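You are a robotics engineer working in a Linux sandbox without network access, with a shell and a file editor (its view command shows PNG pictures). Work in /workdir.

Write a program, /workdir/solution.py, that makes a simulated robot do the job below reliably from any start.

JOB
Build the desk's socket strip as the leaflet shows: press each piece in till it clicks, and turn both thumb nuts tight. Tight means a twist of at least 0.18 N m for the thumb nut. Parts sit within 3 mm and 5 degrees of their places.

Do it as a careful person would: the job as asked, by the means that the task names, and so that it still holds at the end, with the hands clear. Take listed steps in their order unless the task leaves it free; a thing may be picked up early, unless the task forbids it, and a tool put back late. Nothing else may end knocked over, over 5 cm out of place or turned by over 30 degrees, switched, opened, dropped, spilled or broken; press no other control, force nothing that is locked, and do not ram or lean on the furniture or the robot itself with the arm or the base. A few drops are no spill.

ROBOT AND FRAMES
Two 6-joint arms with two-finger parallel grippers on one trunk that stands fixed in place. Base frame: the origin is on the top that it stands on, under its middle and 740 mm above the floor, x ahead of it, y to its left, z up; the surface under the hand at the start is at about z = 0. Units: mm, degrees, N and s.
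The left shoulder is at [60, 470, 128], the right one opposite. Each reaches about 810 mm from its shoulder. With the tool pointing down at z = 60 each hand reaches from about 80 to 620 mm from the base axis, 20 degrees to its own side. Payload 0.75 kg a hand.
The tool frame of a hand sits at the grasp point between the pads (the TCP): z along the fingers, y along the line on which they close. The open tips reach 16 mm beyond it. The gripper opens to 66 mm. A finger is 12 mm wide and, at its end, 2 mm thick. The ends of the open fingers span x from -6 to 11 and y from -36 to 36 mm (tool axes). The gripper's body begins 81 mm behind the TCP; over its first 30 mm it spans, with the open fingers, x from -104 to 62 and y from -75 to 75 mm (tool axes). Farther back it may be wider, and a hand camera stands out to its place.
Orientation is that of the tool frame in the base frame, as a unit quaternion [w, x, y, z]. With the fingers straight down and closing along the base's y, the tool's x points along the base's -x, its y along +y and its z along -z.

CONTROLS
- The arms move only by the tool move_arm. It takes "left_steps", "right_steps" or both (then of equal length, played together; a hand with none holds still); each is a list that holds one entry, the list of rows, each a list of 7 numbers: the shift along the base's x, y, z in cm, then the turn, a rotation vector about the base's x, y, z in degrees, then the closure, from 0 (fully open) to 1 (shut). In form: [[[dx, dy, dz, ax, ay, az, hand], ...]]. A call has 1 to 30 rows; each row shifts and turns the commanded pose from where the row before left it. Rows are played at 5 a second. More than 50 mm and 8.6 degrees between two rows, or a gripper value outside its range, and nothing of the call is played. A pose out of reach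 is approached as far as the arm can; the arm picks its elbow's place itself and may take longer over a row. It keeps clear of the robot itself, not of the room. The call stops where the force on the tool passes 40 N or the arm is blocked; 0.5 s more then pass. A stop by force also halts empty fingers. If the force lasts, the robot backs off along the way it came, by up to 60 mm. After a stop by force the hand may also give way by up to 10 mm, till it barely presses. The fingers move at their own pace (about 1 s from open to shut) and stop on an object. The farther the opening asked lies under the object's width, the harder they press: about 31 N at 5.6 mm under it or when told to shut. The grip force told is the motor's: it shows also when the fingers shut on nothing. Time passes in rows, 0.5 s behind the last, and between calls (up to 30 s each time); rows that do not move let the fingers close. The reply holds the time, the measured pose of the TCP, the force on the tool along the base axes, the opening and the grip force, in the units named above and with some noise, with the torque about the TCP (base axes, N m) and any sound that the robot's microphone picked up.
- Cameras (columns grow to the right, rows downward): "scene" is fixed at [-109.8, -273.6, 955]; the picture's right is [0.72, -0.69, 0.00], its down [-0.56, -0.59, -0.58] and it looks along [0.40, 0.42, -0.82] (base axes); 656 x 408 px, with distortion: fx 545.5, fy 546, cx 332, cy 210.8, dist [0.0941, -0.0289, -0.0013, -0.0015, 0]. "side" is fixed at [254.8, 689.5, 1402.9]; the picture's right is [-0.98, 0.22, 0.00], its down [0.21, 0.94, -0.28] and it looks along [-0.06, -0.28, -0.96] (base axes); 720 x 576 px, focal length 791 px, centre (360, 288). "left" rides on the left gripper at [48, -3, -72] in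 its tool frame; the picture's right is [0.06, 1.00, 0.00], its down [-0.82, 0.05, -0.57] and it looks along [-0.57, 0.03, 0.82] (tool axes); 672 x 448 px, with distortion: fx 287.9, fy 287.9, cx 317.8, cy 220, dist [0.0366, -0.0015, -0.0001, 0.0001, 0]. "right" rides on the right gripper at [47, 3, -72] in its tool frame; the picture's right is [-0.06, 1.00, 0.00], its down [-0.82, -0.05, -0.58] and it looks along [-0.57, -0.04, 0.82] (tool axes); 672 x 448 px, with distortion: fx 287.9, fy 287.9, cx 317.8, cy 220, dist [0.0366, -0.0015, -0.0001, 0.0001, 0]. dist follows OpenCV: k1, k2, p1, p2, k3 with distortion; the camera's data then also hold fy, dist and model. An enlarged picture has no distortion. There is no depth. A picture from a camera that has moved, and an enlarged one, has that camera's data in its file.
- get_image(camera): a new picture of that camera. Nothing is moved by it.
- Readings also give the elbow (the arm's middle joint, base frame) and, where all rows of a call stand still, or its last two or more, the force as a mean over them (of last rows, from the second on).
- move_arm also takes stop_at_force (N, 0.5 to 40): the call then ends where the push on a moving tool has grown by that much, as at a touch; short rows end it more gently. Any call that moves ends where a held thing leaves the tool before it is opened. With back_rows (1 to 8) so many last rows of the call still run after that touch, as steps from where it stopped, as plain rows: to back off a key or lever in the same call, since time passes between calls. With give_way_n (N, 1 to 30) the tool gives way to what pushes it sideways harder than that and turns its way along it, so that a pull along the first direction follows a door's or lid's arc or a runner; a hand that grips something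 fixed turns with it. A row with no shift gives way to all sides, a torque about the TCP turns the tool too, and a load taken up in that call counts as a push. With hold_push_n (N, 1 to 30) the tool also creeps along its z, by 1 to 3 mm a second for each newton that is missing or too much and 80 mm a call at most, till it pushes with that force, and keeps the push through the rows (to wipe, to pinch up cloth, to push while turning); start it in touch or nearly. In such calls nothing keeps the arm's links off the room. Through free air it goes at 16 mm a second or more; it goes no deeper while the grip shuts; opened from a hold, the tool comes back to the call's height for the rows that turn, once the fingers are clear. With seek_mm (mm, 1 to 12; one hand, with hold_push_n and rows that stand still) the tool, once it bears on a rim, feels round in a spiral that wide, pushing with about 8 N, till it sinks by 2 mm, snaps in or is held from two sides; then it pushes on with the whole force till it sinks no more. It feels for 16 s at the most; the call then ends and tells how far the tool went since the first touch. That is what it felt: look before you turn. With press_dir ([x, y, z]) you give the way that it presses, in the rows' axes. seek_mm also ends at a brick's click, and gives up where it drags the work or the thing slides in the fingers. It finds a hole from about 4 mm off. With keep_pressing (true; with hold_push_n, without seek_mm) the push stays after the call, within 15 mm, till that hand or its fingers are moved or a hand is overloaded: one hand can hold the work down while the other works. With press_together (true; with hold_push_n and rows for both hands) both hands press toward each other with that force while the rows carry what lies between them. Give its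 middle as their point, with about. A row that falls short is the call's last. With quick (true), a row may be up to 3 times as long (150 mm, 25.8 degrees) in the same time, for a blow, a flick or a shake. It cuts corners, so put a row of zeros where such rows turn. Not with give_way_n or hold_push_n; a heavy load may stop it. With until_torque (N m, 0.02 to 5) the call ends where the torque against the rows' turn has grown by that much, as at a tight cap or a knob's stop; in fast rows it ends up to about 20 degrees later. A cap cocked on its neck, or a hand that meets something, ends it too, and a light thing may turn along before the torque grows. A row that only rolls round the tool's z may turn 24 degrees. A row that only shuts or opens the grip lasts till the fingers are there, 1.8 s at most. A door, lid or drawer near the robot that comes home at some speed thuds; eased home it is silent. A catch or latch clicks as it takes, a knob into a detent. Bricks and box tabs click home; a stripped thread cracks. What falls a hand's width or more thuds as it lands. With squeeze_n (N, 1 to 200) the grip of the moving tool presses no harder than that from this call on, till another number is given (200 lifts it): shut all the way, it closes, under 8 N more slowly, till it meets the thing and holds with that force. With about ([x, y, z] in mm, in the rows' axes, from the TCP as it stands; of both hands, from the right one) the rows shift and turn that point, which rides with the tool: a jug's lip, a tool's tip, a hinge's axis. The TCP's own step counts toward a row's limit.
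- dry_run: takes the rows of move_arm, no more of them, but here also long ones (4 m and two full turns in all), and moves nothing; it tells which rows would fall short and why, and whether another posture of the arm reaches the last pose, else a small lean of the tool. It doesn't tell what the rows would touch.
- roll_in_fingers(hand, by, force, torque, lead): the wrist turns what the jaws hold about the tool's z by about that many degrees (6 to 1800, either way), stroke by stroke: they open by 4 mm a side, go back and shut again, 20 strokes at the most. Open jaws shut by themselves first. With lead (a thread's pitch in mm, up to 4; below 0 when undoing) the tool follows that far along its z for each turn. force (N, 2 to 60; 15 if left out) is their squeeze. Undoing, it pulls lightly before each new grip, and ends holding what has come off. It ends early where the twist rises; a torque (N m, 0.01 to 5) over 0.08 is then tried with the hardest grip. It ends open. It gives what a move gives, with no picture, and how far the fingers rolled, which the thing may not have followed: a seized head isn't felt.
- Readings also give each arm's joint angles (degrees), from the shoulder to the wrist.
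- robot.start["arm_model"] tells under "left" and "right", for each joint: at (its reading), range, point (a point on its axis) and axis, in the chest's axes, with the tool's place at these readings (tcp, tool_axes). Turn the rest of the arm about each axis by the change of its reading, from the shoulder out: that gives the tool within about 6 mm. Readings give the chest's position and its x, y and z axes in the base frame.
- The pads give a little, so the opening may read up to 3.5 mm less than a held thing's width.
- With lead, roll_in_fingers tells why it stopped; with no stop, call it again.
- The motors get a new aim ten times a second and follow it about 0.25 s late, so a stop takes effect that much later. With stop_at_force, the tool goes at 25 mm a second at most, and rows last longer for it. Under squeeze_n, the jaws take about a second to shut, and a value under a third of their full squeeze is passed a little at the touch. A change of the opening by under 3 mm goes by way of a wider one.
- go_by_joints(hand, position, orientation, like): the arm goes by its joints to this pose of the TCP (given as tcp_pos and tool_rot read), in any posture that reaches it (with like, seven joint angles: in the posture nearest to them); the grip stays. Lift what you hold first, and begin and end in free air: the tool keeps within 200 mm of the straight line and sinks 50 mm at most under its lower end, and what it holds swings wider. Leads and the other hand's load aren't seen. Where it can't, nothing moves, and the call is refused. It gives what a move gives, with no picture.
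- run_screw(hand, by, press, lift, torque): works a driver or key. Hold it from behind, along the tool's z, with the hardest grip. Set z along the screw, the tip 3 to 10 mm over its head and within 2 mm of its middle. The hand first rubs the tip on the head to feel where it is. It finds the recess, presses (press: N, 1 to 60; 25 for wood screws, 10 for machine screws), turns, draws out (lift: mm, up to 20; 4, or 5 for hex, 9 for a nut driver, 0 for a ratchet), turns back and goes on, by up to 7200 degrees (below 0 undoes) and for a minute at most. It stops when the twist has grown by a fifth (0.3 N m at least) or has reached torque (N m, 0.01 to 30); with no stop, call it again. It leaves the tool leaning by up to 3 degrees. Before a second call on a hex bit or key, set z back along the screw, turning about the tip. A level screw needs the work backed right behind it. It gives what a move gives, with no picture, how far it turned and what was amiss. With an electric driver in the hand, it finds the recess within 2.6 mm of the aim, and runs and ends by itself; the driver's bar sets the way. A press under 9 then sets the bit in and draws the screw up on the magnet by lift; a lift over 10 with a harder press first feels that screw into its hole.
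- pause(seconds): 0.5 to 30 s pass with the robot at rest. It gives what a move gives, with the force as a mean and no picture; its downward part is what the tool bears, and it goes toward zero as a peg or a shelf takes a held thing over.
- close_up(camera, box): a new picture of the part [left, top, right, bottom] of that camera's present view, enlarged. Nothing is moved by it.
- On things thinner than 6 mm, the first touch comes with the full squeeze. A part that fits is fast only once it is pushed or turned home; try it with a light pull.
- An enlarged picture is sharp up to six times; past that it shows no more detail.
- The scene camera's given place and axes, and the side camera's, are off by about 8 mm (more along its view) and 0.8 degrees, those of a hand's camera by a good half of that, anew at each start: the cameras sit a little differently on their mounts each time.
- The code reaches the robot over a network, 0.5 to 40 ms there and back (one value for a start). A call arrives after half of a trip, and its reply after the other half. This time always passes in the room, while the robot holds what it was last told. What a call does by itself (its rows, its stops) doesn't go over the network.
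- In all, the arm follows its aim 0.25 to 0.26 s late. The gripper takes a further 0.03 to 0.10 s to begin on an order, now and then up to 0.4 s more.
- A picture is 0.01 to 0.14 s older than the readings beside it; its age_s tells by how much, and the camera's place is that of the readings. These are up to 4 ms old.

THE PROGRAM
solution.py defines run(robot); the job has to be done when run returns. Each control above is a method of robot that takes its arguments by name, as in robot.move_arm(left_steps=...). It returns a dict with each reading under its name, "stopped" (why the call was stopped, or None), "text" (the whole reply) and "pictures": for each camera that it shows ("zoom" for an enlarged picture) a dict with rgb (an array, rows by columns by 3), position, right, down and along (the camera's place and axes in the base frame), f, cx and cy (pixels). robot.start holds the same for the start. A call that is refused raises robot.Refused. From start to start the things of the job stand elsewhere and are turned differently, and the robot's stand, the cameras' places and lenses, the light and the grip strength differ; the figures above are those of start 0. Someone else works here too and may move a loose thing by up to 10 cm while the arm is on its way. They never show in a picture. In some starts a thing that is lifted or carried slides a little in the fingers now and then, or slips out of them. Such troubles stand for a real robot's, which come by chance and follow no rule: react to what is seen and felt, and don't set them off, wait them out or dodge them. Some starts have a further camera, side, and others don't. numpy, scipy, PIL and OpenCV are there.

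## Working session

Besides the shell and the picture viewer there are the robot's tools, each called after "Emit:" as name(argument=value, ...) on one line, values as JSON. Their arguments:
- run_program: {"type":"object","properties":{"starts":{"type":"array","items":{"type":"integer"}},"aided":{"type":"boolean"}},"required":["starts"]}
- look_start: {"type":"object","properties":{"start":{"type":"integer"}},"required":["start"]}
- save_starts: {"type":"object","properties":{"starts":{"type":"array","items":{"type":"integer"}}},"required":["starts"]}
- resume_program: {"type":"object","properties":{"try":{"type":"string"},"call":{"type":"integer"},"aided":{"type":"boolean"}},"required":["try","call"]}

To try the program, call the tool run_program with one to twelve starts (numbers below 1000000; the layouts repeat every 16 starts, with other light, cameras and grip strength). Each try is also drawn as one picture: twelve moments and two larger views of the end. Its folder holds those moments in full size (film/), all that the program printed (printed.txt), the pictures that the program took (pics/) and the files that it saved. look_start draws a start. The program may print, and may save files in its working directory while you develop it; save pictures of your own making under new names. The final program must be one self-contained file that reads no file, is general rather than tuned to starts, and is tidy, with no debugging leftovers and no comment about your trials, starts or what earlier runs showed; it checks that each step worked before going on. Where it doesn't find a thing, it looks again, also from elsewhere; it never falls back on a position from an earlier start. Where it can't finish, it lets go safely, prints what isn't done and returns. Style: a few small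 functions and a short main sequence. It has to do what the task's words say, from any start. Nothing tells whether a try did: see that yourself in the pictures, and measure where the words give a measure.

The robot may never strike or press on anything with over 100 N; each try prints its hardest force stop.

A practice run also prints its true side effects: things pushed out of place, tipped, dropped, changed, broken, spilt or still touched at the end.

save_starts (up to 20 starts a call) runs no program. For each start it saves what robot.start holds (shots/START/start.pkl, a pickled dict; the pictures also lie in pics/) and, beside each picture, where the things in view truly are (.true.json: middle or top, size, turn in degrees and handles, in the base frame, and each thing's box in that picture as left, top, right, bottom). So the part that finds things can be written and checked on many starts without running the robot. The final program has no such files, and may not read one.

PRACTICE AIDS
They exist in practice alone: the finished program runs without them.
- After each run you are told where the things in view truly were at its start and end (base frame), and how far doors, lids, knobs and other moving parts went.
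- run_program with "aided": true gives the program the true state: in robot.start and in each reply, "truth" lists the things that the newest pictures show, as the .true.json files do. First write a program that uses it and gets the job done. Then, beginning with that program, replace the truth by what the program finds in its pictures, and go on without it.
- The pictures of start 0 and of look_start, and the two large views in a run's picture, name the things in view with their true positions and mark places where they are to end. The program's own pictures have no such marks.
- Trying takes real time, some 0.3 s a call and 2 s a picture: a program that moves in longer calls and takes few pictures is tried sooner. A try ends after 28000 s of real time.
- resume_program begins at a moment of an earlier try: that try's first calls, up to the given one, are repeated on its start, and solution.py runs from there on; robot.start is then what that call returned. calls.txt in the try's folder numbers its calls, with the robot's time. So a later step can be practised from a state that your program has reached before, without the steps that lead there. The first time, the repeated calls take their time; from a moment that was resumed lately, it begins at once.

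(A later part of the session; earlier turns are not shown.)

View /workdir/v/a.png

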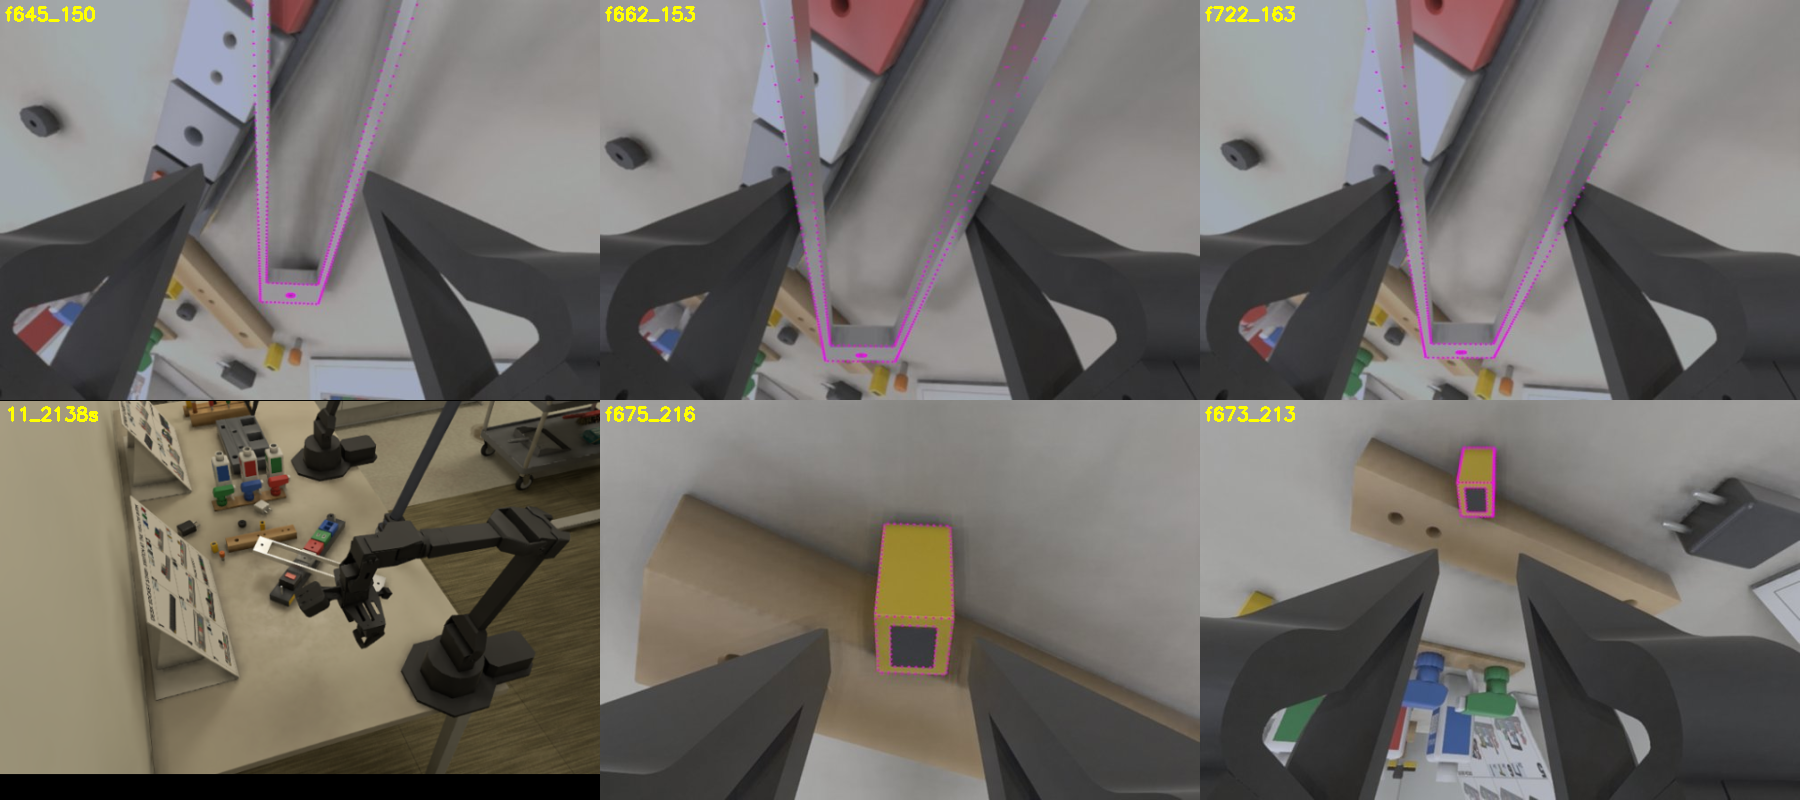

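```bash
cd /workdir; wc -l src/*; cat src/a_geo.py src/b_parts.py
```

```text
  167 src/a_geo.py
  204 src/b_parts.py
  201 src/c_vis.py
  184 src/d_arm.py
  266 src/e_scene.py
  107 src/f_plan.py
   90 src/g_look.py
  102 src/h_grasp.py
  331 src/i_work.py
 1652 total
"""Builds the desk's socket strip with two arms and their hand cameras.

Lengths are in mm and angles in degrees. A pose is a 4x4 matrix; a step between two poses is
six numbers, a shift and a rotation vector, both along the axes that the poses are given in.
"""
from functools import lru_cache

import cv2
import numpy as np
from numpy.linalg import inv, norm
from scipy.spatial import ConvexHull
from scipy.spatial.transform import Rotation

UP = np.array([0.0, 0.0, 1.0])


# ---------------------------------------------------------------- geometry

def pose(rotation=np.eye(3), place=(0, 0, 0)):
    result = np.zeros(np.broadcast_shapes(np.shape(rotation)[:-2], np.shape(place)[:-1]) + (4, 4))
    result[..., :3, :3], result[..., :3, 3], result[..., 3, 3] = rotation, place, 1
    return result


def shift(x=0, y=0, z=0):
    return pose(place=(x, y, z))


def turn(axis, angle):
    """The rotation about "x", "y" or "z"; an array of angles gives an array of poses."""
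    i, j = {"x": (1, 2), "y": (2, 0), "z": (0, 1)}[axis]
    result = np.zeros(np.shape(angle) + (4, 4)) + np.eye(4)
    result[..., i, i] = result[..., j, j] = np.cos(np.radians(angle))
    result[..., j, i] = np.sin(np.radians(angle))
    result[..., i, j] = -result[..., j, i]
    return result


def nudge(start, step):
    rotation = cv2.Rodrigues(np.radians(np.array(step[3:], float)))[0]
    return pose(rotation @ start[:3, :3], start[:3, 3] + step[:3])


def step_to(goal, start):
    rotation = Rotation.from_matrix(goal[:3, :3] @ start[:3, :3].T)
    return np.r_[goal[:3, 3] - start[:3, 3], rotation.as_rotvec(degrees=True)]


def apply(frame, points):
    return np.asarray(points, float) @ np.swapaxes(frame[..., :3, :3], -1, -2) + frame[..., None, :3, 3]


def unit(vector):
    return vector / (norm(vector, axis=-1, keepdims=True) + 1e-12)


def tilt(frame):
    """How far the frame's z leans from the vertical."""
    return np.degrees(np.arccos(np.clip(frame[..., 2, 2], -1, 1)))


def spread(*deviations):
    return np.diag(np.square(deviations, dtype=float))


def rect(length, width, x=0, y=0):
    return np.array([[-1, -1], [1, -1], [1, 1], [-1, 1]]) * [length / 2, width / 2] + [x, y]


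def ring(diameter, x=0, y=0, corners=12):
    angles = np.arange(corners) * 2 * np.pi / corners
    radius = diameter / (1 + np.cos(np.pi / corners))
    return np.c_[np.cos(angles), np.sin(angles)] * radius + [x, y]


def level(outline, z):
    return np.c_[outline, np.full(len(outline), z)]


def between(start, end, spacing):
    count = max(1, round(norm(np.subtract(end, start)) / spacing))
    return start + np.outer((np.arange(count) + 0.5) / count, np.subtract(end, start))


class Shape:
    """Convex solids, with sample points on their edges and their coloured skin.

    A row of `edges` is a point, the edge's direction, the normals of the faces that meet there,
    and a radius: a rounded edge (radius over 0) shows only where it is part of the outline.
    """

    def __init__(self, spacing=3.0, repeats=0):
        self.spacing, self.repeats = spacing, repeats  # a pattern may repeat along x
        self.pieces, self.planes = [], np.zeros((0, 6, 4))
        self.edges, self.skin = np.zeros((0, 13)), np.zeros((0, 4))

    def line(self, start, end, faces=(UP, UP), radius=0):
        points = between(start, end, self.spacing)
        rest = np.r_[unit(np.subtract(end, start)), faces[0], faces[1], radius]
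        self.edges = np.r_[self.edges, np.c_[points, np.tile(rest, (len(points), 1))]]
        return self

    def mark(self, outline, z, facing=UP):
        corners = level(outline, z)
        for start, end in zip(corners, np.roll(corners, -1, 0)):
            self.line(start, end, (facing, facing))
        return self

    def solid(self, corners, margin=0):
        planes = np.unique(ConvexHull(corners).equations.round(4), axis=0) - [0, 0, 0, margin]
        return self._join(planes[None], [corners])

    def block(self, outline, low, high, margin=0):
        return self.solid(np.r_[level(outline, low), level(outline, high)], margin)

    def paint(self, points, colour):
        self.skin = np.r_[self.skin, np.c_[points, np.full(len(points), list(COLOURS).index(colour))]]
        return self

    def rim(self, outline, low, high, colour=None, radius=0):
        """The edges and side skin of a prism, grown by `radius` all round."""
        lows, highs = level(outline, low), level(outline, high)
        normals = unit(np.cross(np.roll(lows, -1, 0) - lows, UP))
        for i, normal in enumerate(normals):
            j = (i + 1) % len(outline)
            self.line(highs[i], highs[j], (normal, UP), radius).line(lows[i], lows[j], (normal, -UP), radius)
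            self.line(lows[j], highs[j], (normal, normals[j]), radius or 0.01 * (len(outline) > 4))
            for point in between(lows[i], lows[j], 3 * self.spacing) if colour else ():
                self.paint(between(point, point + UP * (high - low), 3 * self.spacing) + normal * radius, colour)
        return self

    def prism(self, outline, low, high, colour=None, radius=0):
        self.block(outline, low, high, 0.7 * radius).rim(outline, low, high, colour, radius)
        for share in (0.45, 0.8) if colour else ():
            inner = outline.mean(0) + share * (outline - outline.mean(0))
            for start, end in zip(inner, np.roll(inner, -1, 0)):
                points = between(start, end, 3 * self.spacing)
                self.paint(np.r_[level(points, high + radius), level(points, low - radius)], colour)
        return self

    def add(self, other, at=np.eye(4)):
        directions = (other.edges[:, 3:12].reshape(-1, 3) @ at[:3, :3].T).reshape(-1, 9)
        self.edges = np.r_[self.edges, np.c_[apply(at, other.edges[:, :3]), directions, other.edges[:, 12]]]
        self.skin = np.r_[self.skin, np.c_[apply(at, other.skin[:, :3]), other.skin[:, 3]]]
        return self._join(other.planes @ inv(at), [apply(at, piece) for piece in other.pieces])

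    def _join(self, planes, pieces):
        faces = max(planes.shape[1], self.planes.shape[1])
        padded = [np.pad(p, ((0, 0), (0, faces - p.shape[1]), (0, 0)), "edge") for p in (self.planes, planes)]
        self.planes, self.pieces = np.concatenate(padded), self.pieces + pieces
        self.corners = np.concatenate(self.pieces)
        self.radius = norm(self.corners, axis=1).max()
        return self

    def heights(self, points):
        """How far the points lie outside each face, as an array of faces by solids by points."""
        planes = np.swapaxes(self.planes, 0, 1).astype(np.float32)
        return planes[..., :3] @ points.astype(np.float32).T + planes[..., 3:]

    def distance(self, points):
        return self.heights(points).max(0).min(0)

    def hides(self, points, eye):
        near, far = self.heights(points) + 0.2, self.heights(eye[None]) + 0.2
        crossing = near / np.where(near == far, 1e-6, near - far)
        enter, leave = np.where(near > far, crossing, 0).max(0), np.where(near > far, 1, crossing).min(0)
        return (np.maximum(enter, 0) < np.minimum(leave, 1)).any(0)


# ---------------------------------------------------------------- what things look like

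# Ranges of brightness, red against green and yellow against blue, as logs relative to the table.
COLOURS = {
    "black": ((-1.9, -0.55), (-0.10, 0.04), (-0.24, 0.03)),
    "slate": ((-1.7, -0.45), (-0.12, 0.00), (-0.28, -0.04)),
    "grey": ((-1.0, -0.05), (-0.10, -0.01), (-0.22, -0.05)),
    "white": ((-0.45, 0.6), (-0.07, -0.01), (-0.16, -0.05)),
    "red": ((-1.4, -0.2), (0.45, 1.30), (0.20, 0.62)),
    "green": ((-1.4, -0.2), (-1.00, -0.25), (-0.05, 0.25)),
    "blue": ((-1.5, -0.2), (-0.90, -0.13), (-1.40, -0.40)),
    "yellow": ((-1.3, 0.1), (0.05, 0.26), (0.48, 1.90)),
    "orange": ((-1.1, 0.0), (0.34, 1.00), (0.42, 1.40)),
    "brass": ((-1.3, 0.6), (0.03, 0.30), (0.35, 1.60)),
    "wood": ((-0.8, 0.2), (0.14, 0.40), (0.25, 0.65)),
}
PITCH, STUD = 49, 168
TWIST = 0.33  # N m that a nut is turned to, as read with the friction of the wrist in it
PAD = np.array([4.0, 0.0, 11.0])  # the middle of the pads in the tool frame


def module(colour, *marks):
    shape = Shape(2.5).prism(rect(45, 45), -17, 17, colour)
    for outline in marks:
        shape.mark(outline, 17)
    return shape


def charger(colour, height):
    top = height / 2
    shape = Shape(2).prism(rect(32, 19), 21.5 - top, top - 2.5, colour, 2.5).mark(rect(12, 5), top)
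    for x in (-9.5, 9.5):
        shape.prism(rect(0.4, 0.4, x), 2 - top, 19 - top, radius=1.8)
    return shape


def trough_shape():
    shape = Shape(4, PITCH).prism(rect(369, 57.4), -10, 10, "slate").block(rect(340, 36), -14, -10)
    for pocket in range(6):
        shape.mark(rect(47, 47, (pocket - 2.5) * PITCH), 10)
    for x in (-STUD, STUD):
        shape.prism(rect(0.4, 0.4, x), 10, 36, radius=2.3)
    return shape


def frame_shape():
    shape = Shape(4).rim(rect(369, 57.2), -8, 8.2, "white")
    for side in (-1, 1):
        shape.block(rect(39, 57.2, side * 165), -8, 8).block(rect(291, 5.6, 0, side * 25.8), -8, 8)
        shape.mark(rect(291, 46), 8.2 * side, UP * side).mark(ring(7.4, side * STUD), 8.2)
        shape.paint(level(ring(26, side * 165), 8), "white")
        shape.paint(between([-146, side * 26, 8], [146, side * 26, 8], 12), "white")
    return shape


def block_shape():
    return Shape(4).prism(rect(210, 40), -12, 12, "wood")


@lru_cache(None)
def fingers(gap):
    """The two fingers in the tool frame."""
    shape = Shape(2)
    for side in (-1, 1):
        def section(back):
            width = [-0.7 - 0.44 * back, 9.3 + 0.2 * back]
            depth = [gap / 2 + 0.14 * back, gap / 2 + 1.5 + 0.44 * back]
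            return np.array([[x, side * y, 16 - back] for x in width for y in depth])

        tip, root = section(0), section(55)
        shape.solid(np.r_[tip, root, root - 25 * UP]).block(rect(52, 70, -10, side * (gap / 2 + 55)), -70, -36)
        facing = [np.array([1, 0, -1])] * 2
        shape.line(tip[0], tip[2], facing).line(tip[2], tip[3], facing)
        shape.line(tip[0], root[0], facing).line(tip[3], section(35)[3], facing)
    return shape


@lru_cache(None)
def hand_balls(gap):
    """Balls (x, y, z, radius) in the tool frame that cover the gripper: the body's first, then the fingers'."""
    balls = [(0, y, -100, 26) for y in range(-54, 55, 18)] + [(0, 0, z, 34) for z in (-135, -165, -200)]
    balls += [(52, 0, -84, 17), (40, 0, -108, 20), (-50, 0, -120, 26), (-86, -8, -118, 30), (-86, 8, -118, 30)]
    balls += [(x, side * y, z, 16) for x in (-10, 10) for side in (-1, 1) for y, z in ((64, -92), (gap / 2 + 28, -70))]
    for back in (0, 3, 7, 12, 18, 25, 34, 44, 55, 68):
        wide = min(back, 55)
        for x in np.linspace(-0.7 - 0.44 * wide, 9.3 + 0.2 * wide, 4 + back // 16):
            for y in (gap / 2 + 0.14 * wide, gap / 2 + 1.5 + 0.44 * wide):
                balls += [(x, y, 16 - back, 0.04 * back), (x, -y, 16 - back, 0.04 * back)]
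    return np.array(balls)


def furniture_shape(leaflet):
    """Room to keep out of, from the middle of the wooden block: the spray kit, the leaflets, the wall."""
    shape = Shape().block(rect(248, 56, -10, -210), -12, -2).block(rect(256, 42, -25, -208), -12, 56)
    shape.block(rect(290, 440, -35, -482), -12, 130)
    for right, left in ((leaflet - 220, leaflet + 220), (-745, -305)):
        shape.solid(np.array([[x, y, z] for y in (right, left) for x, z in ((153, -12), (328, 258), (345, -12))]))
    return shape.block(rect(100, 2000, 490), -12, 900)


def unknown_room():
    """Where anything may stand, as long as the table has not been looked at."""
    shape = Shape().block(rect(800, 1400, 350), 0, 150)
    return shape.solid(np.array([[x, y, z] for y in (-900, 700) for x, z in ((450, 0), (640, 290), (900, 290), (900, 0))]))


def robot_shape():
    shape = Shape().block(ring(104), 0, 32).block(ring(68), 0, 90)
    shape.solid(np.r_[level(ring(46), 85), level(ring(46, -150), 585)], 6)
    for y in (-470, 470):
        shape.block(ring(226, 60, y), 0, 24).block(ring(130, 60, y), 0, 175)
    return shape


class Thing:
    """Something on the table. Its frame lies in its middle, with x along the trough once it is fitted."""

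    def __init__(self, name, shape, colour, turns=2):
        self.name, self.shape, self.colour, self.long = name, shape, colour, shape.radius > 100
        self.turns = turns  # how many turns about z leave it as it is
        self.rests = [np.eye(4)]  # how it can lie on the table, the usual way first
        self.pose, self.missing, self.tumbled = None, True, False
        self.lights, self.merit = [], 0  # of the fits since it was found
        self.refuted = []  # places where a close look did not show it

    def refute(self, tumbled=False):
        """Notes that it is not where, or not as, it was thought to be."""
        self.missing, self.tumbled = True, self.tumbled or tumbled
        self.refuted.append(self.pose[:3, 3])

    def lying(self, rest, x=0, y=0):
        return shift(x, y, -apply(rest, self.shape.corners)[:, 2].min()) @ rest

    def any_way(self):
        """Turns that cover the ways in which it may have landed. A long thing keeps its heading, roughly."""
        if self.long:
            return np.array([pose(self.pose[:3, :3]) @ turn("z", yaw) @ turn("y", pitch) @ turn("x", roll)
                             for yaw in np.arange(-20, 21, 2.5) for pitch in (0, -4, 4, -8, 8) for roll in (0, -20, 20)])
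        return np.array([turn("z", bearing) @ turn("y", lean) @ turn("z", spin) for lean in range(0, 181, 18)
                         for bearing in np.linspace(0, 360, int(20 * np.sin(np.radians(lean))) + 1, endpoint=False)
                         for spin in range(0, 360 // self.turns, 18 if self.turns <= 4 else 30)])

    def lookalikes(self):
        """The turns after which it looks much the same, beginning with none."""
        if "charger" in self.name:
            return shift(z=9.5) @ turn("y", [0, 90, 180, 270]) @ shift(z=-9.5)
        turns = [np.eye(4)] + [turn("z", 90)] * (self.turns == 2 and not self.long)
        return turns + [turn("x", 180) @ each for each in turns if self.tumbled and not self.long]


class Part(Thing):
    """A piece to be fitted at one of `seats` in the trough's frame, which it meets `entry` mm higher up.

    It is gripped across one of `widths` (along its y, along its x) at one of the heights `holds`,
    the best first, and the tool may lean by `lean` degrees when it is set in. A piece that clicks
    is pushed home with the fingertips `span` mm apart.
    """

    def __init__(self, name, shape, colour, seats, entry, widths, holds, span=0, turns=2, lean=25):
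        super().__init__(name, shape, colour, turns)
        self.seats, self.entry, self.lean, self.span, self.clicks = seats, entry, lean, span, span > 0
        self.seat, self.fitted, self.turned, self.tries = None, False, 0, 0
        self.rests += [] if self.long else [turn("x", 90), turn("x", 180)] + [turn("y", 90)] * (turns == 2)
        self.twins = turn("z", np.arange(turns) * 360 / turns)
        grips = [(shift(z=hold) @ turn("z", angle), widths[angle // 90 % len(widths)], rank)
                 for rank, hold in enumerate(holds) for angle in range(0, 360, 90 if turns <= 4 else 30)]
        height = np.ptp(shape.corners[:, 2])
        grips += [(shift(z=shape.corners[:, 2].max() - height / 2) @ turn("x", angle), height, 2) for angle in (90, -90)]
        grips = [(at @ turn("y", slant) @ pose(place=-PAD), width, rank) for at, width, rank in grips
                 for slant in range(0, 360, 10) if width < (60 if rank < 2 else 40)]
        self.grasps, self.widths, self.ranks = (np.array(column, float) for column in zip(*grips))


def job_parts():
    """The pieces in the leaflet's order."""
    def pocket(number, z, x=0):
        return shift((number - 2.5) * PITCH + x, 0, z)

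    holes = ring(7.7, -9.5), ring(7.7, 9.5)
    modules = [("black switch", module("black").prism(rect(16, 28), 17, 21, "orange")),
               ("grey fuse", module("grey", ring(13))),
               ("white socket", module("white", *holes)),
               ("red socket", module("red", *holes)),
               ("green charging", module("green", rect(15, 7, 0, -9.25), rect(15, 7, 0, 9.25))),
               ("blue network", module("blue", rect(17, 19, -11), rect(17, 19, 11)))]
    parts = [Part(name + " module", shape, name.split()[0], [pocket(number, 11)], 16, [45], (8, 2), 35, 4 if "fuse" in name else 2)
             for number, (name, shape) in enumerate(modules)]
    parts.append(Part("face frame", frame_shape(), "white", [shift(z=18)], 28, [58, 370], (1,)))
    nut = Shape(2).prism(ring(24.8, corners=20), -4, 8, "black").prism(ring(13.5), -8, -4).mark(ring(6.1), 8)
    nut.mark(ring(6.1), -8, -UP).paint(level(ring(10), -8), "brass")
    studs = [shift(x, 0, 34) for x in (-STUD, STUD)]
    parts += [Part("thumb nut", nut, "black", studs, 10, [26], (0,), 0, 12, 5) for _ in studs]
    insert = Shape(1.5).prism(rect(15, 17), -15, 15, "yellow").mark(rect(9.3, 12.4), 15)
    ports = [pocket(5, 27, x) for x in (-11, 11)]
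    parts += [Part("yellow network insert", insert, "yellow", ports, 16, [17, 15], (11, 0), 12) for _ in ports]
    carrier = Shape(1.5).prism(ring(15), 0, 14, "orange").prism(ring(10), -15, 0).mark(ring(2, corners=6), 14)
    parts.append(Part("orange fuse carrier", carrier, "orange", [pocket(1, 28)], 15, [16], (10, 4), 6, 12))
    for number, colour, height in ((2, "white", 56), (3, "black", 66)):
        parts.append(Part(colour + " charger", charger(colour, height), colour, [pocket(number, 9 + height / 2)],
                          19, [24, 37], (height / 2 - 11, 9), 12, lean=60))
        parts[-1].rests = [turn("x", 90), turn("y", 90), turn("x", 180)]
    return parts
```

```bash
cd /workdir; cat src/c_vis.py src/d_arm.py
```

```text
# ---------------------------------------------------------------- fitting shapes to a picture

class View:
    """An undistorted picture, the camera's pose, and the (shape, pose) pairs that may hide things."""

    def __init__(self, picture, camera, blockers=()):
        self.camera, self.blockers = camera, blockers
        self.focal, self.centre = picture["f"], np.array([picture["cx"], picture["cy"]]) - 0.5
        self.size = np.array(picture["rgb"].shape[1::-1])
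        logs = np.log(cv2.GaussianBlur(picture["rgb"].astype(np.float32), (0, 0), 0.7) + 8)
        self.tone = cv2.transform(logs, np.float32([[1 / 3, 1 / 3, 1 / 3], [1, -1, 0], [0.5, 0.5, -1]]))

    def project(self, points):
        local = (points - self.camera[:3, 3]) @ self.camera[:3, :3]
        return local[..., :2] / np.maximum(local[..., 2:], 1) * self.focal + self.centre

    def pixel(self, points):
        """How many mm a pixel spans at these points."""
        return np.maximum((points - self.camera[:3, 3]) @ self.camera[:3, 2], 1) / self.focal

    def onto(self, points, z):
        """Where the rays through these points meet the level z, as x and y."""
        eye = self.camera[:3, 3]
        return eye[:2] + (points - eye)[:, :2] * (eye[2] - z) / np.maximum(eye[2] - points[:, 2:], 10)

    def read(self, pixels):
        pixels = np.atleast_2d(pixels[..., 0]).astype(np.float32), np.atleast_2d(pixels[..., 1]).astype(np.float32)
        return cv2.remap(self.tone, *pixels, cv2.INTER_LINEAR, borderMode=cv2.BORDER_REPLICATE)

    def sees(self, points):
        pixels, eye = self.project(points), self.camera[:3, 3]
        seen = ((pixels > 4) & (pixels < self.size - 5)).all(1)
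        for shape, at in self.blockers:
            rays, middle = unit(points - eye), at[:3, 3] - eye
            near = seen & (middle @ middle - (rays @ middle) ** 2 < shape.radius ** 2)
            if near.any():
                seen[near] = ~shape.hides(apply(inv(at), points[near]), apply(inv(at), eye)[0])
        return seen

    def motion(self, points, about):
        """How the points' pixels move with each number of a step of the thing at `about`."""
        slopes = (self.project(points) - self.centre) / self.focal
        axes = self.camera[:3, :3].T
        shifts = (axes[:2] - slopes[..., None] * axes[2]) / self.pixel(points)[:, None, None]
        return np.concatenate([shifts, np.radians(np.cross((points - about[:3, 3])[:, None], shifts))], 2)


def likeness(tone, colour):
    """From 0 to 1, how well tones relative to the table's suit a colour."""
    low, high = np.float32(COLOURS[colour]).T
    softness = np.float32([0.15, 0.012, 0.02]) + np.float32([0, 0.1, 0.1]) * np.minimum(abs(low), abs(high))
    outside = np.maximum(np.maximum(low - tone, tone - high), 0) / softness
    return np.exp(-0.5 * np.einsum("...i,...i", outside, outside))


def edges_seen(view, shape, at):
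    """The visible edge points of a shape and their directions, both in its own frame, and their share."""
    eye = apply(inv(at), view.camera[:3, 3])[0]
    edges = shape.edges
    first, second = (((eye - edges[:, :3]) * edges[:, k:k + 3]).sum(1) > 0 for k in (6, 9))
    edges = edges[np.where(edges[:, 12] > 0, first != second, first | second)]
    outward = unit(np.cross(edges[:, 3:6], eye - edges[:, :3]))
    outward *= np.sign((outward * (edges[:, 6:9] + edges[:, 9:12])).sum(1))[:, None]
    points = edges[:, :3] + outward * edges[:, 12:]
    seen = view.sees(apply(at, points))
    share = seen.mean()
    seen[seen] = ~shape.hides(points[seen], eye)
    return points[seen], edges[seen, 3:6], share


def skin_seen(view, shape, at, squarely=False):
    """The pixels and colours of the visible skin, if so asked without what is seen at a glancing angle."""
    eye, points = apply(inv(at), view.camera[:3, 3])[0], shape.skin[:, :3]
    seen = view.sees(apply(at, points))
    if squarely:
        seen &= shape.distance(points) - shape.distance(points + unit(points - eye)) > 0.2
    seen[seen] = ~shape.hides(points[seen], eye)
    return view.project(apply(at, points[seen])), shape.skin[seen, 3].astype(int)


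def edge_normals(view, points, directions, at):
    pixels = view.project(apply(at, points))
    along = unit(view.project(apply(at, points + 0.1 * directions)) - pixels)
    return pixels, np.c_[-along[:, 1], along[:, 0]]


def edge_maps(tone):
    """For eight directions across an edge, how much each pixel stands out as lying on such an edge."""
    dx, dy = cv2.Sobel(tone, -1, 1, 0, scale=1 / 8), cv2.Sobel(tone, -1, 0, 1, scale=1 / 8)
    xx, xy, yy = (np.einsum("ijk,ijk->ij", a, b) for a, b in ((dx, dx), (dx, dy), (dy, dy)))
    total = xx + yy + 1e-9
    strength = total / (total + 0.035 ** 2)
    maps = []
    for angle in np.arange(8) * np.pi / 8:
        c, s = np.float32([np.cos(angle), np.sin(angle)])
        edge = strength * ((c * c * xx + 2 * c * s * xy + s * s * yy) / total) ** 4
        maps.append(cv2.GaussianBlur(edge, (0, 0), 0.8) - 0.7 * cv2.GaussianBlur(edge, (0, 0), 3.5))
    return maps


def sweep(view, shape, guesses, doubt, cell):
    """Slides each guess across the picture. Gives (merit, guess, best place for it), best first."""
    drawn = [(at, *edges_seen(view, shape, at)[:2]) for at in guesses]
    drawn = [(at, points, *edge_normals(view, points, ways, at)) for at, points, ways in drawn if len(points) > 9]
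    if not drawn:
        return []
    middle = apply(drawn[0][0], drawn[0][1].mean(0))
    scale = min(1.0, view.pixel(middle)[0] / cell)
    motion = view.motion(middle, drawn[0][0])[0]
    reach = int(np.clip(2.5 * scale * np.linalg.eigvalsh(motion @ doubt @ motion.T)[-1] ** 0.5, 3, 45))
    tone = cv2.resize(view.tone, None, fx=scale, fy=scale, interpolation=cv2.INTER_AREA)
    tone = cv2.copyMakeBorder(tone, *[reach + 8] * 4, cv2.BORDER_REPLICATE)
    covered = np.concatenate([item[2] for item in drawn]) * scale
    corner, end = covered.min(0).astype(int), covered.max(0).astype(int) + 2 * reach + 17
    tone = tone[corner[1]:end[1], corner[0]:end[0]]
    used = np.unique(shape.skin[:, 3]).astype(int)
    maps = np.array(edge_maps(tone) + [likeness(tone, list(COLOURS)[index]) for index in used])
    windows = np.lib.stride_tricks.sliding_window_view(maps, (2 * reach + 1,) * 2, (1, 2))

    def total(pixels, layers, most):
        every = len(pixels) // most + 1
        spots = np.rint((pixels[::every] + 0.5) * scale + 7.5 - corner).astype(int)
        spots = spots.clip(0, np.array(windows.shape[2:0:-1]) - 1)
        return windows[layers[::every], spots[:, 1], spots[:, 0]].sum(0) / max(len(spots), 1)

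    results = []
    for at, points, pixels, normals in drawn:
        merit = total(pixels, np.rint(np.arctan2(normals[:, 1], normals[:, 0]) * 8 / np.pi).astype(int) % 8, 250)
        spots, colours = skin_seen(view, shape, at)
        merit = merit * (len(points) / len(drawn[0][1])) ** 0.5 + 0.2 * total(spots, 8 + used.searchsorted(colours), 40)
        anchor, moved = points.mean(0), at
        aim = view.project(apply(at, anchor))[0] + (np.array(cv2.minMaxLoc(merit)[3]) - reach) / scale
        for _ in range(2):
            motion = view.motion(apply(moved, anchor), moved)[0]
            miss = aim - view.project(apply(moved, anchor))[0]
            moved = nudge(moved, doubt @ motion.T @ np.linalg.solve(motion @ doubt @ motion.T, miss))
        results.append((merit.max(), at, moved))
    return sorted(results, key=lambda result: -result[0])


def crossings(view, pixels, normals, reach):
    """Sharp steps of tone across each edge point: how far off they lie, and how clear they are."""
    across = pixels[:, None] + np.arange(-reach - 5, reach + 6)[:, None] * normals[:, None]
    along = normals[:, None, ::-1] * [1.5, -1.5]
    profile = view.read(across) + view.read(across + along) + view.read(across - along)
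    slope = norm(profile[:, 2:] - profile[:, :-2], axis=2) / 6
    before, peak, after = slope[:, 3:-5], slope[:, 4:-4], slope[:, 5:-3]
    sharp = np.maximum(peak - 0.8 * np.minimum(slope[:, :-8], slope[:, 8:]), 0)
    offsets = np.arange(-reach, reach + 1) + 0.5 * (before - after) / np.minimum(before - 2 * peak + after, -1e-9)
    return offsets, np.where((peak >= before) & (peak > after), sharp / (sharp + 0.015), 0) ** 2


class Fit:
    """A shape drawn onto the edges of a picture, starting at `start`, for a prior (guess, doubt)."""

    def __init__(self, view, shape, guess, doubt, start, cell):
        self.guess, self.doubt, self.pose = guess, doubt, start
        self.score, self.colour, self.shaded, self.merit = 0, 0, 0, -np.inf
        for coarseness in (1, 0.7, 0.45, 0.3, 0.15, 0, 0):
            if coarseness in (1, 0.3):
                points, directions, self.share = edges_seen(view, shape, self.pose)
            if len(points) < 10:
                return
            pixels, normals = edge_normals(view, points, directions, self.pose)
            pixel = view.pixel(apply(self.pose, points))
            width = np.maximum(0.8, np.maximum(0.32, 1.3 * coarseness * np.maximum(cell, pixel)) / pixel)
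            offsets, clear = crossings(view, pixels, normals, min(30, int(2.5 * width.max()) + 1))
            motion = np.einsum("ni,nij->nj", normals, view.motion(apply(self.pose, points), self.pose))
            step, strain = np.zeros(6), inv(doubt) @ step_to(self.pose, guess)
            for _ in range(3):
                votes = clear * np.exp(-0.5 * ((offsets - (motion @ step)[:, None]) / width[:, None]) ** 2)
                pull = motion / ((votes.sum(1) + 0.1) * width ** 2 * (1 + len(points) / 100))[:, None]
                self.weight = pull.T @ (motion * votes.sum(1)[:, None])
                step = np.linalg.solve(self.weight + inv(doubt), pull.T @ (votes * offsets).sum(1) - strain)
            self.pose = nudge(self.pose, step)
        spots, colours = skin_seen(view, shape, self.pose, squarely=True)
        tones = view.read(spots)[0] if len(spots) else np.zeros((1, 3))
        suits = np.concatenate([likeness(tones[colours == k], list(COLOURS)[k]) for k in set(colours)] or [[1]])
        self.colour, self.shaded, self.light = suits.mean(), (suits ** 0.2).mean(), np.percentile(tones[:, 0], 80)
        self.score = np.minimum(1.4 * votes.max(1), 1).mean()
        step = step_to(self.pose, guess)
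        surprise = np.log1p(step @ inv(doubt) @ step / 10) * (3 if shape.repeats else 1)
        self.size = len(points) ** 0.5
        self.merit = (self.score + 0.4 * self.colour - 0.65) * self.size - surprise


def locate(view, shape, guesses, doubt, tries=3):
    """The best fit of a shape near any of the guesses, or None if the view shows none of them."""
    cell = min(3.0, shape.radius / 22)
    starts = []
    for _, guess, moved in sweep(view, shape, guesses, doubt, cell):
        if len(starts) < tries and all(abs(apply(moved, shape.corners) - apply(other, shape.corners)).max() > 3 * cell
                                       for _, other in starts):
            starts.append((guess, moved))
    fits = [Fit(view, shape, guess, doubt, moved, cell) for guess, moved in starts]
    best = max(fits, key=lambda fit: fit.merit, default=None)
    if best and shape.repeats and doubt[0, 0] + doubt[1, 1] > 100:
        fits += [Fit(view, shape, best.guess, doubt, best.pose @ shift(x), cell) for x in (-shape.repeats, shape.repeats)]
    return max(fits, key=lambda fit: fit.merit, default=None)


# ---------------------------------------------------------------- the arms

class Trouble(Exception):
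    """A step did not go as planned."""


class Arm:
    """One arm. `joints` are as the motors tell them; tool poses are the true ones, as far as known."""

    LIMITS = np.array([[-150, -80, 16, -165, 16, -168], [150, 76, 138, 165, 120, 168]])
    # What the readings may be off by: per joint, per joint and load, and from posture to posture.
    DOUBT = spread(1.5, 1.5, 1.5, 3, 3, 2, 0.01, 1, 2, 2, 2, 0.01, 1.2, 1.2, 1.2, 0.5, 0.5, 0.3)

    def __init__(self, robot, side):
        self.robot, self.side = robot, side
        model = robot.start["arm_model"][side]
        points = np.array([model["point"][1], model["point"][3], model["point"][5], model["tcp"]])
        self.shoulder = points[0] + robot.start["chest position"]
        self.links = norm(np.diff(points, axis=0), axis=1)
        self.errors, self.play = np.zeros(18), np.zeros(6)
        self.closure, self.held, self.grasp, self.width, self.pickup, self.misses = 0.0, None, None, 0, None, 0
        self.mount, self.table_tone, self.clicks = np.eye(4), None, 0
        self.take(robot.start)
        self.last_look = self.joints
        self.lens = View(robot.start["pictures"][side], self.camera_in_tool(robot.start["pictures"][side]))
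        self.mounted = self.find_mount()

    def chain(self, joints):
        """The frames of the six joints; the last one is the tool's."""
        frames = [pose(place=self.shoulder)]
        lengths = 0, 0, self.links[0], self.links[1], 0, self.links[2]
        for axis, length, angle in zip("zyyzyz", lengths, np.moveaxis(joints, -1, 0)):
            frames.append(frames[-1] @ shift(z=length) @ turn(axis, angle))
        return frames[1:]

    def solve(self, tool):
        """The joint angles for a tool pose, or for an array of them."""
        upper, fore, hand = self.links
        x, y, z = np.moveaxis(tool[..., :3, 3] - hand * tool[..., :3, 2] - self.shoulder, -1, 0)
        elbow = np.arccos(np.clip((x * x + y * y + z * z - upper ** 2 - fore ** 2) / (2 * upper * fore), -1, 1))
        lean = np.arctan2(np.hypot(x, y), z) - np.arctan2(fore * np.sin(elbow), upper + fore * np.cos(elbow))
        base = np.arctan2(y, x)
        rest = turn("y", -np.degrees(lean + elbow)) @ turn("z", -np.degrees(base)) @ tool
        wrist = (np.arctan2(rest[..., 1, 2], rest[..., 0, 2]), np.radians(tilt(rest)),
                 np.arctan2(rest[..., 2, 1], -rest[..., 2, 0]))
        return np.degrees(np.stack([base, lean, elbow, *wrist], -1))

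    def effects(self, joints):
        """How each of the errors moves the tool in this posture."""
        frames = np.array(self.chain(joints))
        axes, origins = frames[range(6), :3, [2, 1, 1, 2, 1, 2]], frames[:, :3, 3]
        moves = np.c_[np.radians(np.cross(axes, origins[5] - origins)), axes].T
        loads = np.cross(axes, apply(frames[5], [0, 0, -120]) - origins)[:, 2] / 300
        return np.c_[moves, moves * loads, np.eye(6)]

    def tool_at(self, joints):
        return nudge(self.chain(joints)[5], self.effects(joints) @ self.errors)

    def joints_for(self, tool):
        joints = self.solve(tool)
        for _ in range(3):
            joints = self.solve(nudge(tool, -self.effects(joints) @ self.errors))
        return joints

    @property
    def tool(self):
        return self.tool_at(self.joints)

    def take(self, reply):
        """Takes in the readings of a reply."""
        w, x, y, z = reply[self.side + "_tool_rot"]
        self.reading = pose(Rotation.from_quat([x, y, z, w]).as_matrix(), reply[self.side + "_tcp_pos"])
        self.joints, self.gap = self.solve(self.reading), reply[self.side + "_finger_gap"]
        self.twist = -self.reading[:3, 2] @ reply[self.side + "_wrist_torque"]
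        heard = str(reply.get("heard"))
        self.clicks += ("snap" in heard or "click" in heard) - ("pop" in heard)
        if reply.get("stopped"):
            self.play = np.zeros(6)
        return reply

    def camera_in_tool(self, picture):
        axes = Rotation.from_matrix(np.c_[picture["right"], picture["down"], picture["along"]]).as_matrix()
        return self.mount @ inv(self.reading) @ pose(axes, picture["position"])

    def photograph(self, points=None):
        """A picture enlarged on these points of the tool frame, and the camera's pose in that frame."""
        corner, size = np.zeros(2), self.lens.size
        if points is not None:
            pixels = self.lens.project(points).clip(0, size)
            size = size * np.clip((np.ptp(pixels, axis=0) / size).max(), 0.2, 1)
            corner = ((pixels.min(0) + pixels.max(0) - size) / 2).clip(0, self.lens.size - size)
        reply = self.robot.close_up(camera=self.side, box=[int(n) for n in (*corner, *(corner + size))])
        return reply["pictures"]["zoom"], self.camera_in_tool(reply["pictures"]["zoom"])

    def find_mount(self):
        """Works out from the open fingers in the picture where the camera really sits."""
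        view = View(*self.photograph())
        guesses = [pose(place=view.camera[:3, 2] * depth) for depth in range(-15, 16, 3)]
        fit = locate(view, fingers(66), guesses, spread(6, 6, 6, 0.2, 0.2, 0.2))
        if fit and fit.score > 0.8:
            self.mount, self.lens.camera = inv(fit.pose), inv(fit.pose) @ self.lens.camera
        return bool(fit and fit.score > 0.8)

    def send(self, steps, **options):
        rows = [[*(step[:3] / 10).tolist(), *step[3:].tolist(), self.closure] for step in steps]
        return self.take(self.robot.move_arm(**{self.side + "_steps": [rows]}, **options))

    def aim(self, joints):
        """The pose to ask for, so that the joints come to rest at these angles despite their friction."""
        out = 0.0028 * norm(self.chain(joints)[4][:2, 3] - self.shoulder[:2])
        return self.chain(joints + self.play * [0.12, 0.75 * out, 0.2, 0.2, 0.15, 0.1] - [0, out, 0, 0, 0, 0])[5]

    def follow(self, path, **options):
        """Moves through a list of postures, one a row. Raises Trouble if the arm is stopped."""
        steps, last, aim = [], self.joints, self.aim(self.joints)
        for joints in path:
            self.play = np.clip(self.play + (joints - last) / 0.02, -1, 1)
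            last, before, aim = joints, aim, self.aim(joints)
            step = step_to(aim, before)
            pieces = int(max(norm(step[:3]) / 49, norm(step[3:]) / 8.5)) + 1
            steps += [step / pieces] * pieces
        steps.append(np.zeros(6))
        for first in range(0, len(steps), 30):
            reply = self.send(steps[first:first + 30], **options)
            if reply["stopped"]:
                raise Trouble(f"the {self.side} arm was stopped: {reply['stopped']}")
        if "out of reach" in reply["text"] and norm(step_to(self.chain(last)[5], self.reading)) > 6:
            raise Trouble(f"the {self.side} arm fell short")

    def glide(self, *goals, pace=12, **options):
        """Moves the tool in straight lines, `pace` mm a row."""
        path, start = [], self.tool
        for goal in goals:
            step = step_to(goal, start)
            count = int(max(norm(step[:3]) / pace, norm(step[3:]) / 5)) + 1
            path += [self.joints_for(nudge(start, step * (k + 1) / count)) for k in range(count)]
            start = goal
        if (abs(np.diff([self.joints] + path, axis=0)) > 40).any():
            raise Trouble(f"the {self.side} wrist cannot follow")
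        self.follow(path, **options)

    def inch(self, goal, within=0.7):
        """Closes in on a pose from above, in steps that the joints' friction lets through without overshoot.

        Tells whether the pads, or the corners of what is held, have got there.
        """
        marks = apply(inv(self.grasp), self.held.shape.corners) if self.held else rect(0, self.gap) @ np.eye(2, 3) + PAD
        drop = max(self.tool[2, 3] - goal[2, 3], 0) + 8
        for _ in range(12):
            miss, step = apply(goal, marks) - apply(self.tool, marks), step_to(goal, self.tool)
            if norm(miss[:, :2], axis=1).max() < within and step[2] > -1.2:
                return True
            step[2] = np.clip(step[2], -min(drop, 4), 0)
            drop += step[2]
            if self.send([step / max(1, norm(step[:2]) / 8, norm(step[3:]) / 4)])["stopped"]:
                raise Trouble(f"the {self.side} arm was stopped")
        return norm(step[:3]) < 2

    def roll(self, angle, pace, **options):
        """Turns the last joint alone, `pace` degrees a row. Gives the reason if that ends early."""
        count = int(abs(angle) / pace) + 1
        step = np.r_[0, 0, 0, self.aim(self.joints)[:3, 2] * angle / count]
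        return self.send([step] * count + [np.zeros(6)], **options)["stopped"]

    def grip(self, gap, wait=True):
        self.closure = float(np.clip(1 - gap / 66, 0, 1))
        if wait:
            self.send([np.zeros(6)] * 2)

    def press(self, force, **options):
        """Presses straight down, and then takes the load off again."""
        self.send([np.zeros(6)] * 15, hold_push_n=force, press_dir=[0, 0, -1], **options)
        self.send([np.zeros(6)] * 10, hold_push_n=1, press_dir=[0, 0, -1])

    def ease(self, tools):
        """How awkward tool poses are for this arm; infinite where it cannot take them."""
        joints = self.solve(tools) - self.errors[:6]
        margin = np.minimum(joints - self.LIMITS[0], self.LIMITS[1] - joints)
        body = hand_balls(66)[:15]
        lowest = (tools[..., 2, :3] @ body[:, :3].T + tools[..., 2, 3:] - body[:, 3]).min(-1)
        cost = 3 * np.exp(-abs(margin) / 10).sum(-1) + ((180 - tilt(tools)) / 25) ** 2 + 6 * np.exp(-abs(lowest) / 8)
        return np.where((margin.min(-1) > 0) & (lowest > 4), cost, np.inf)
```

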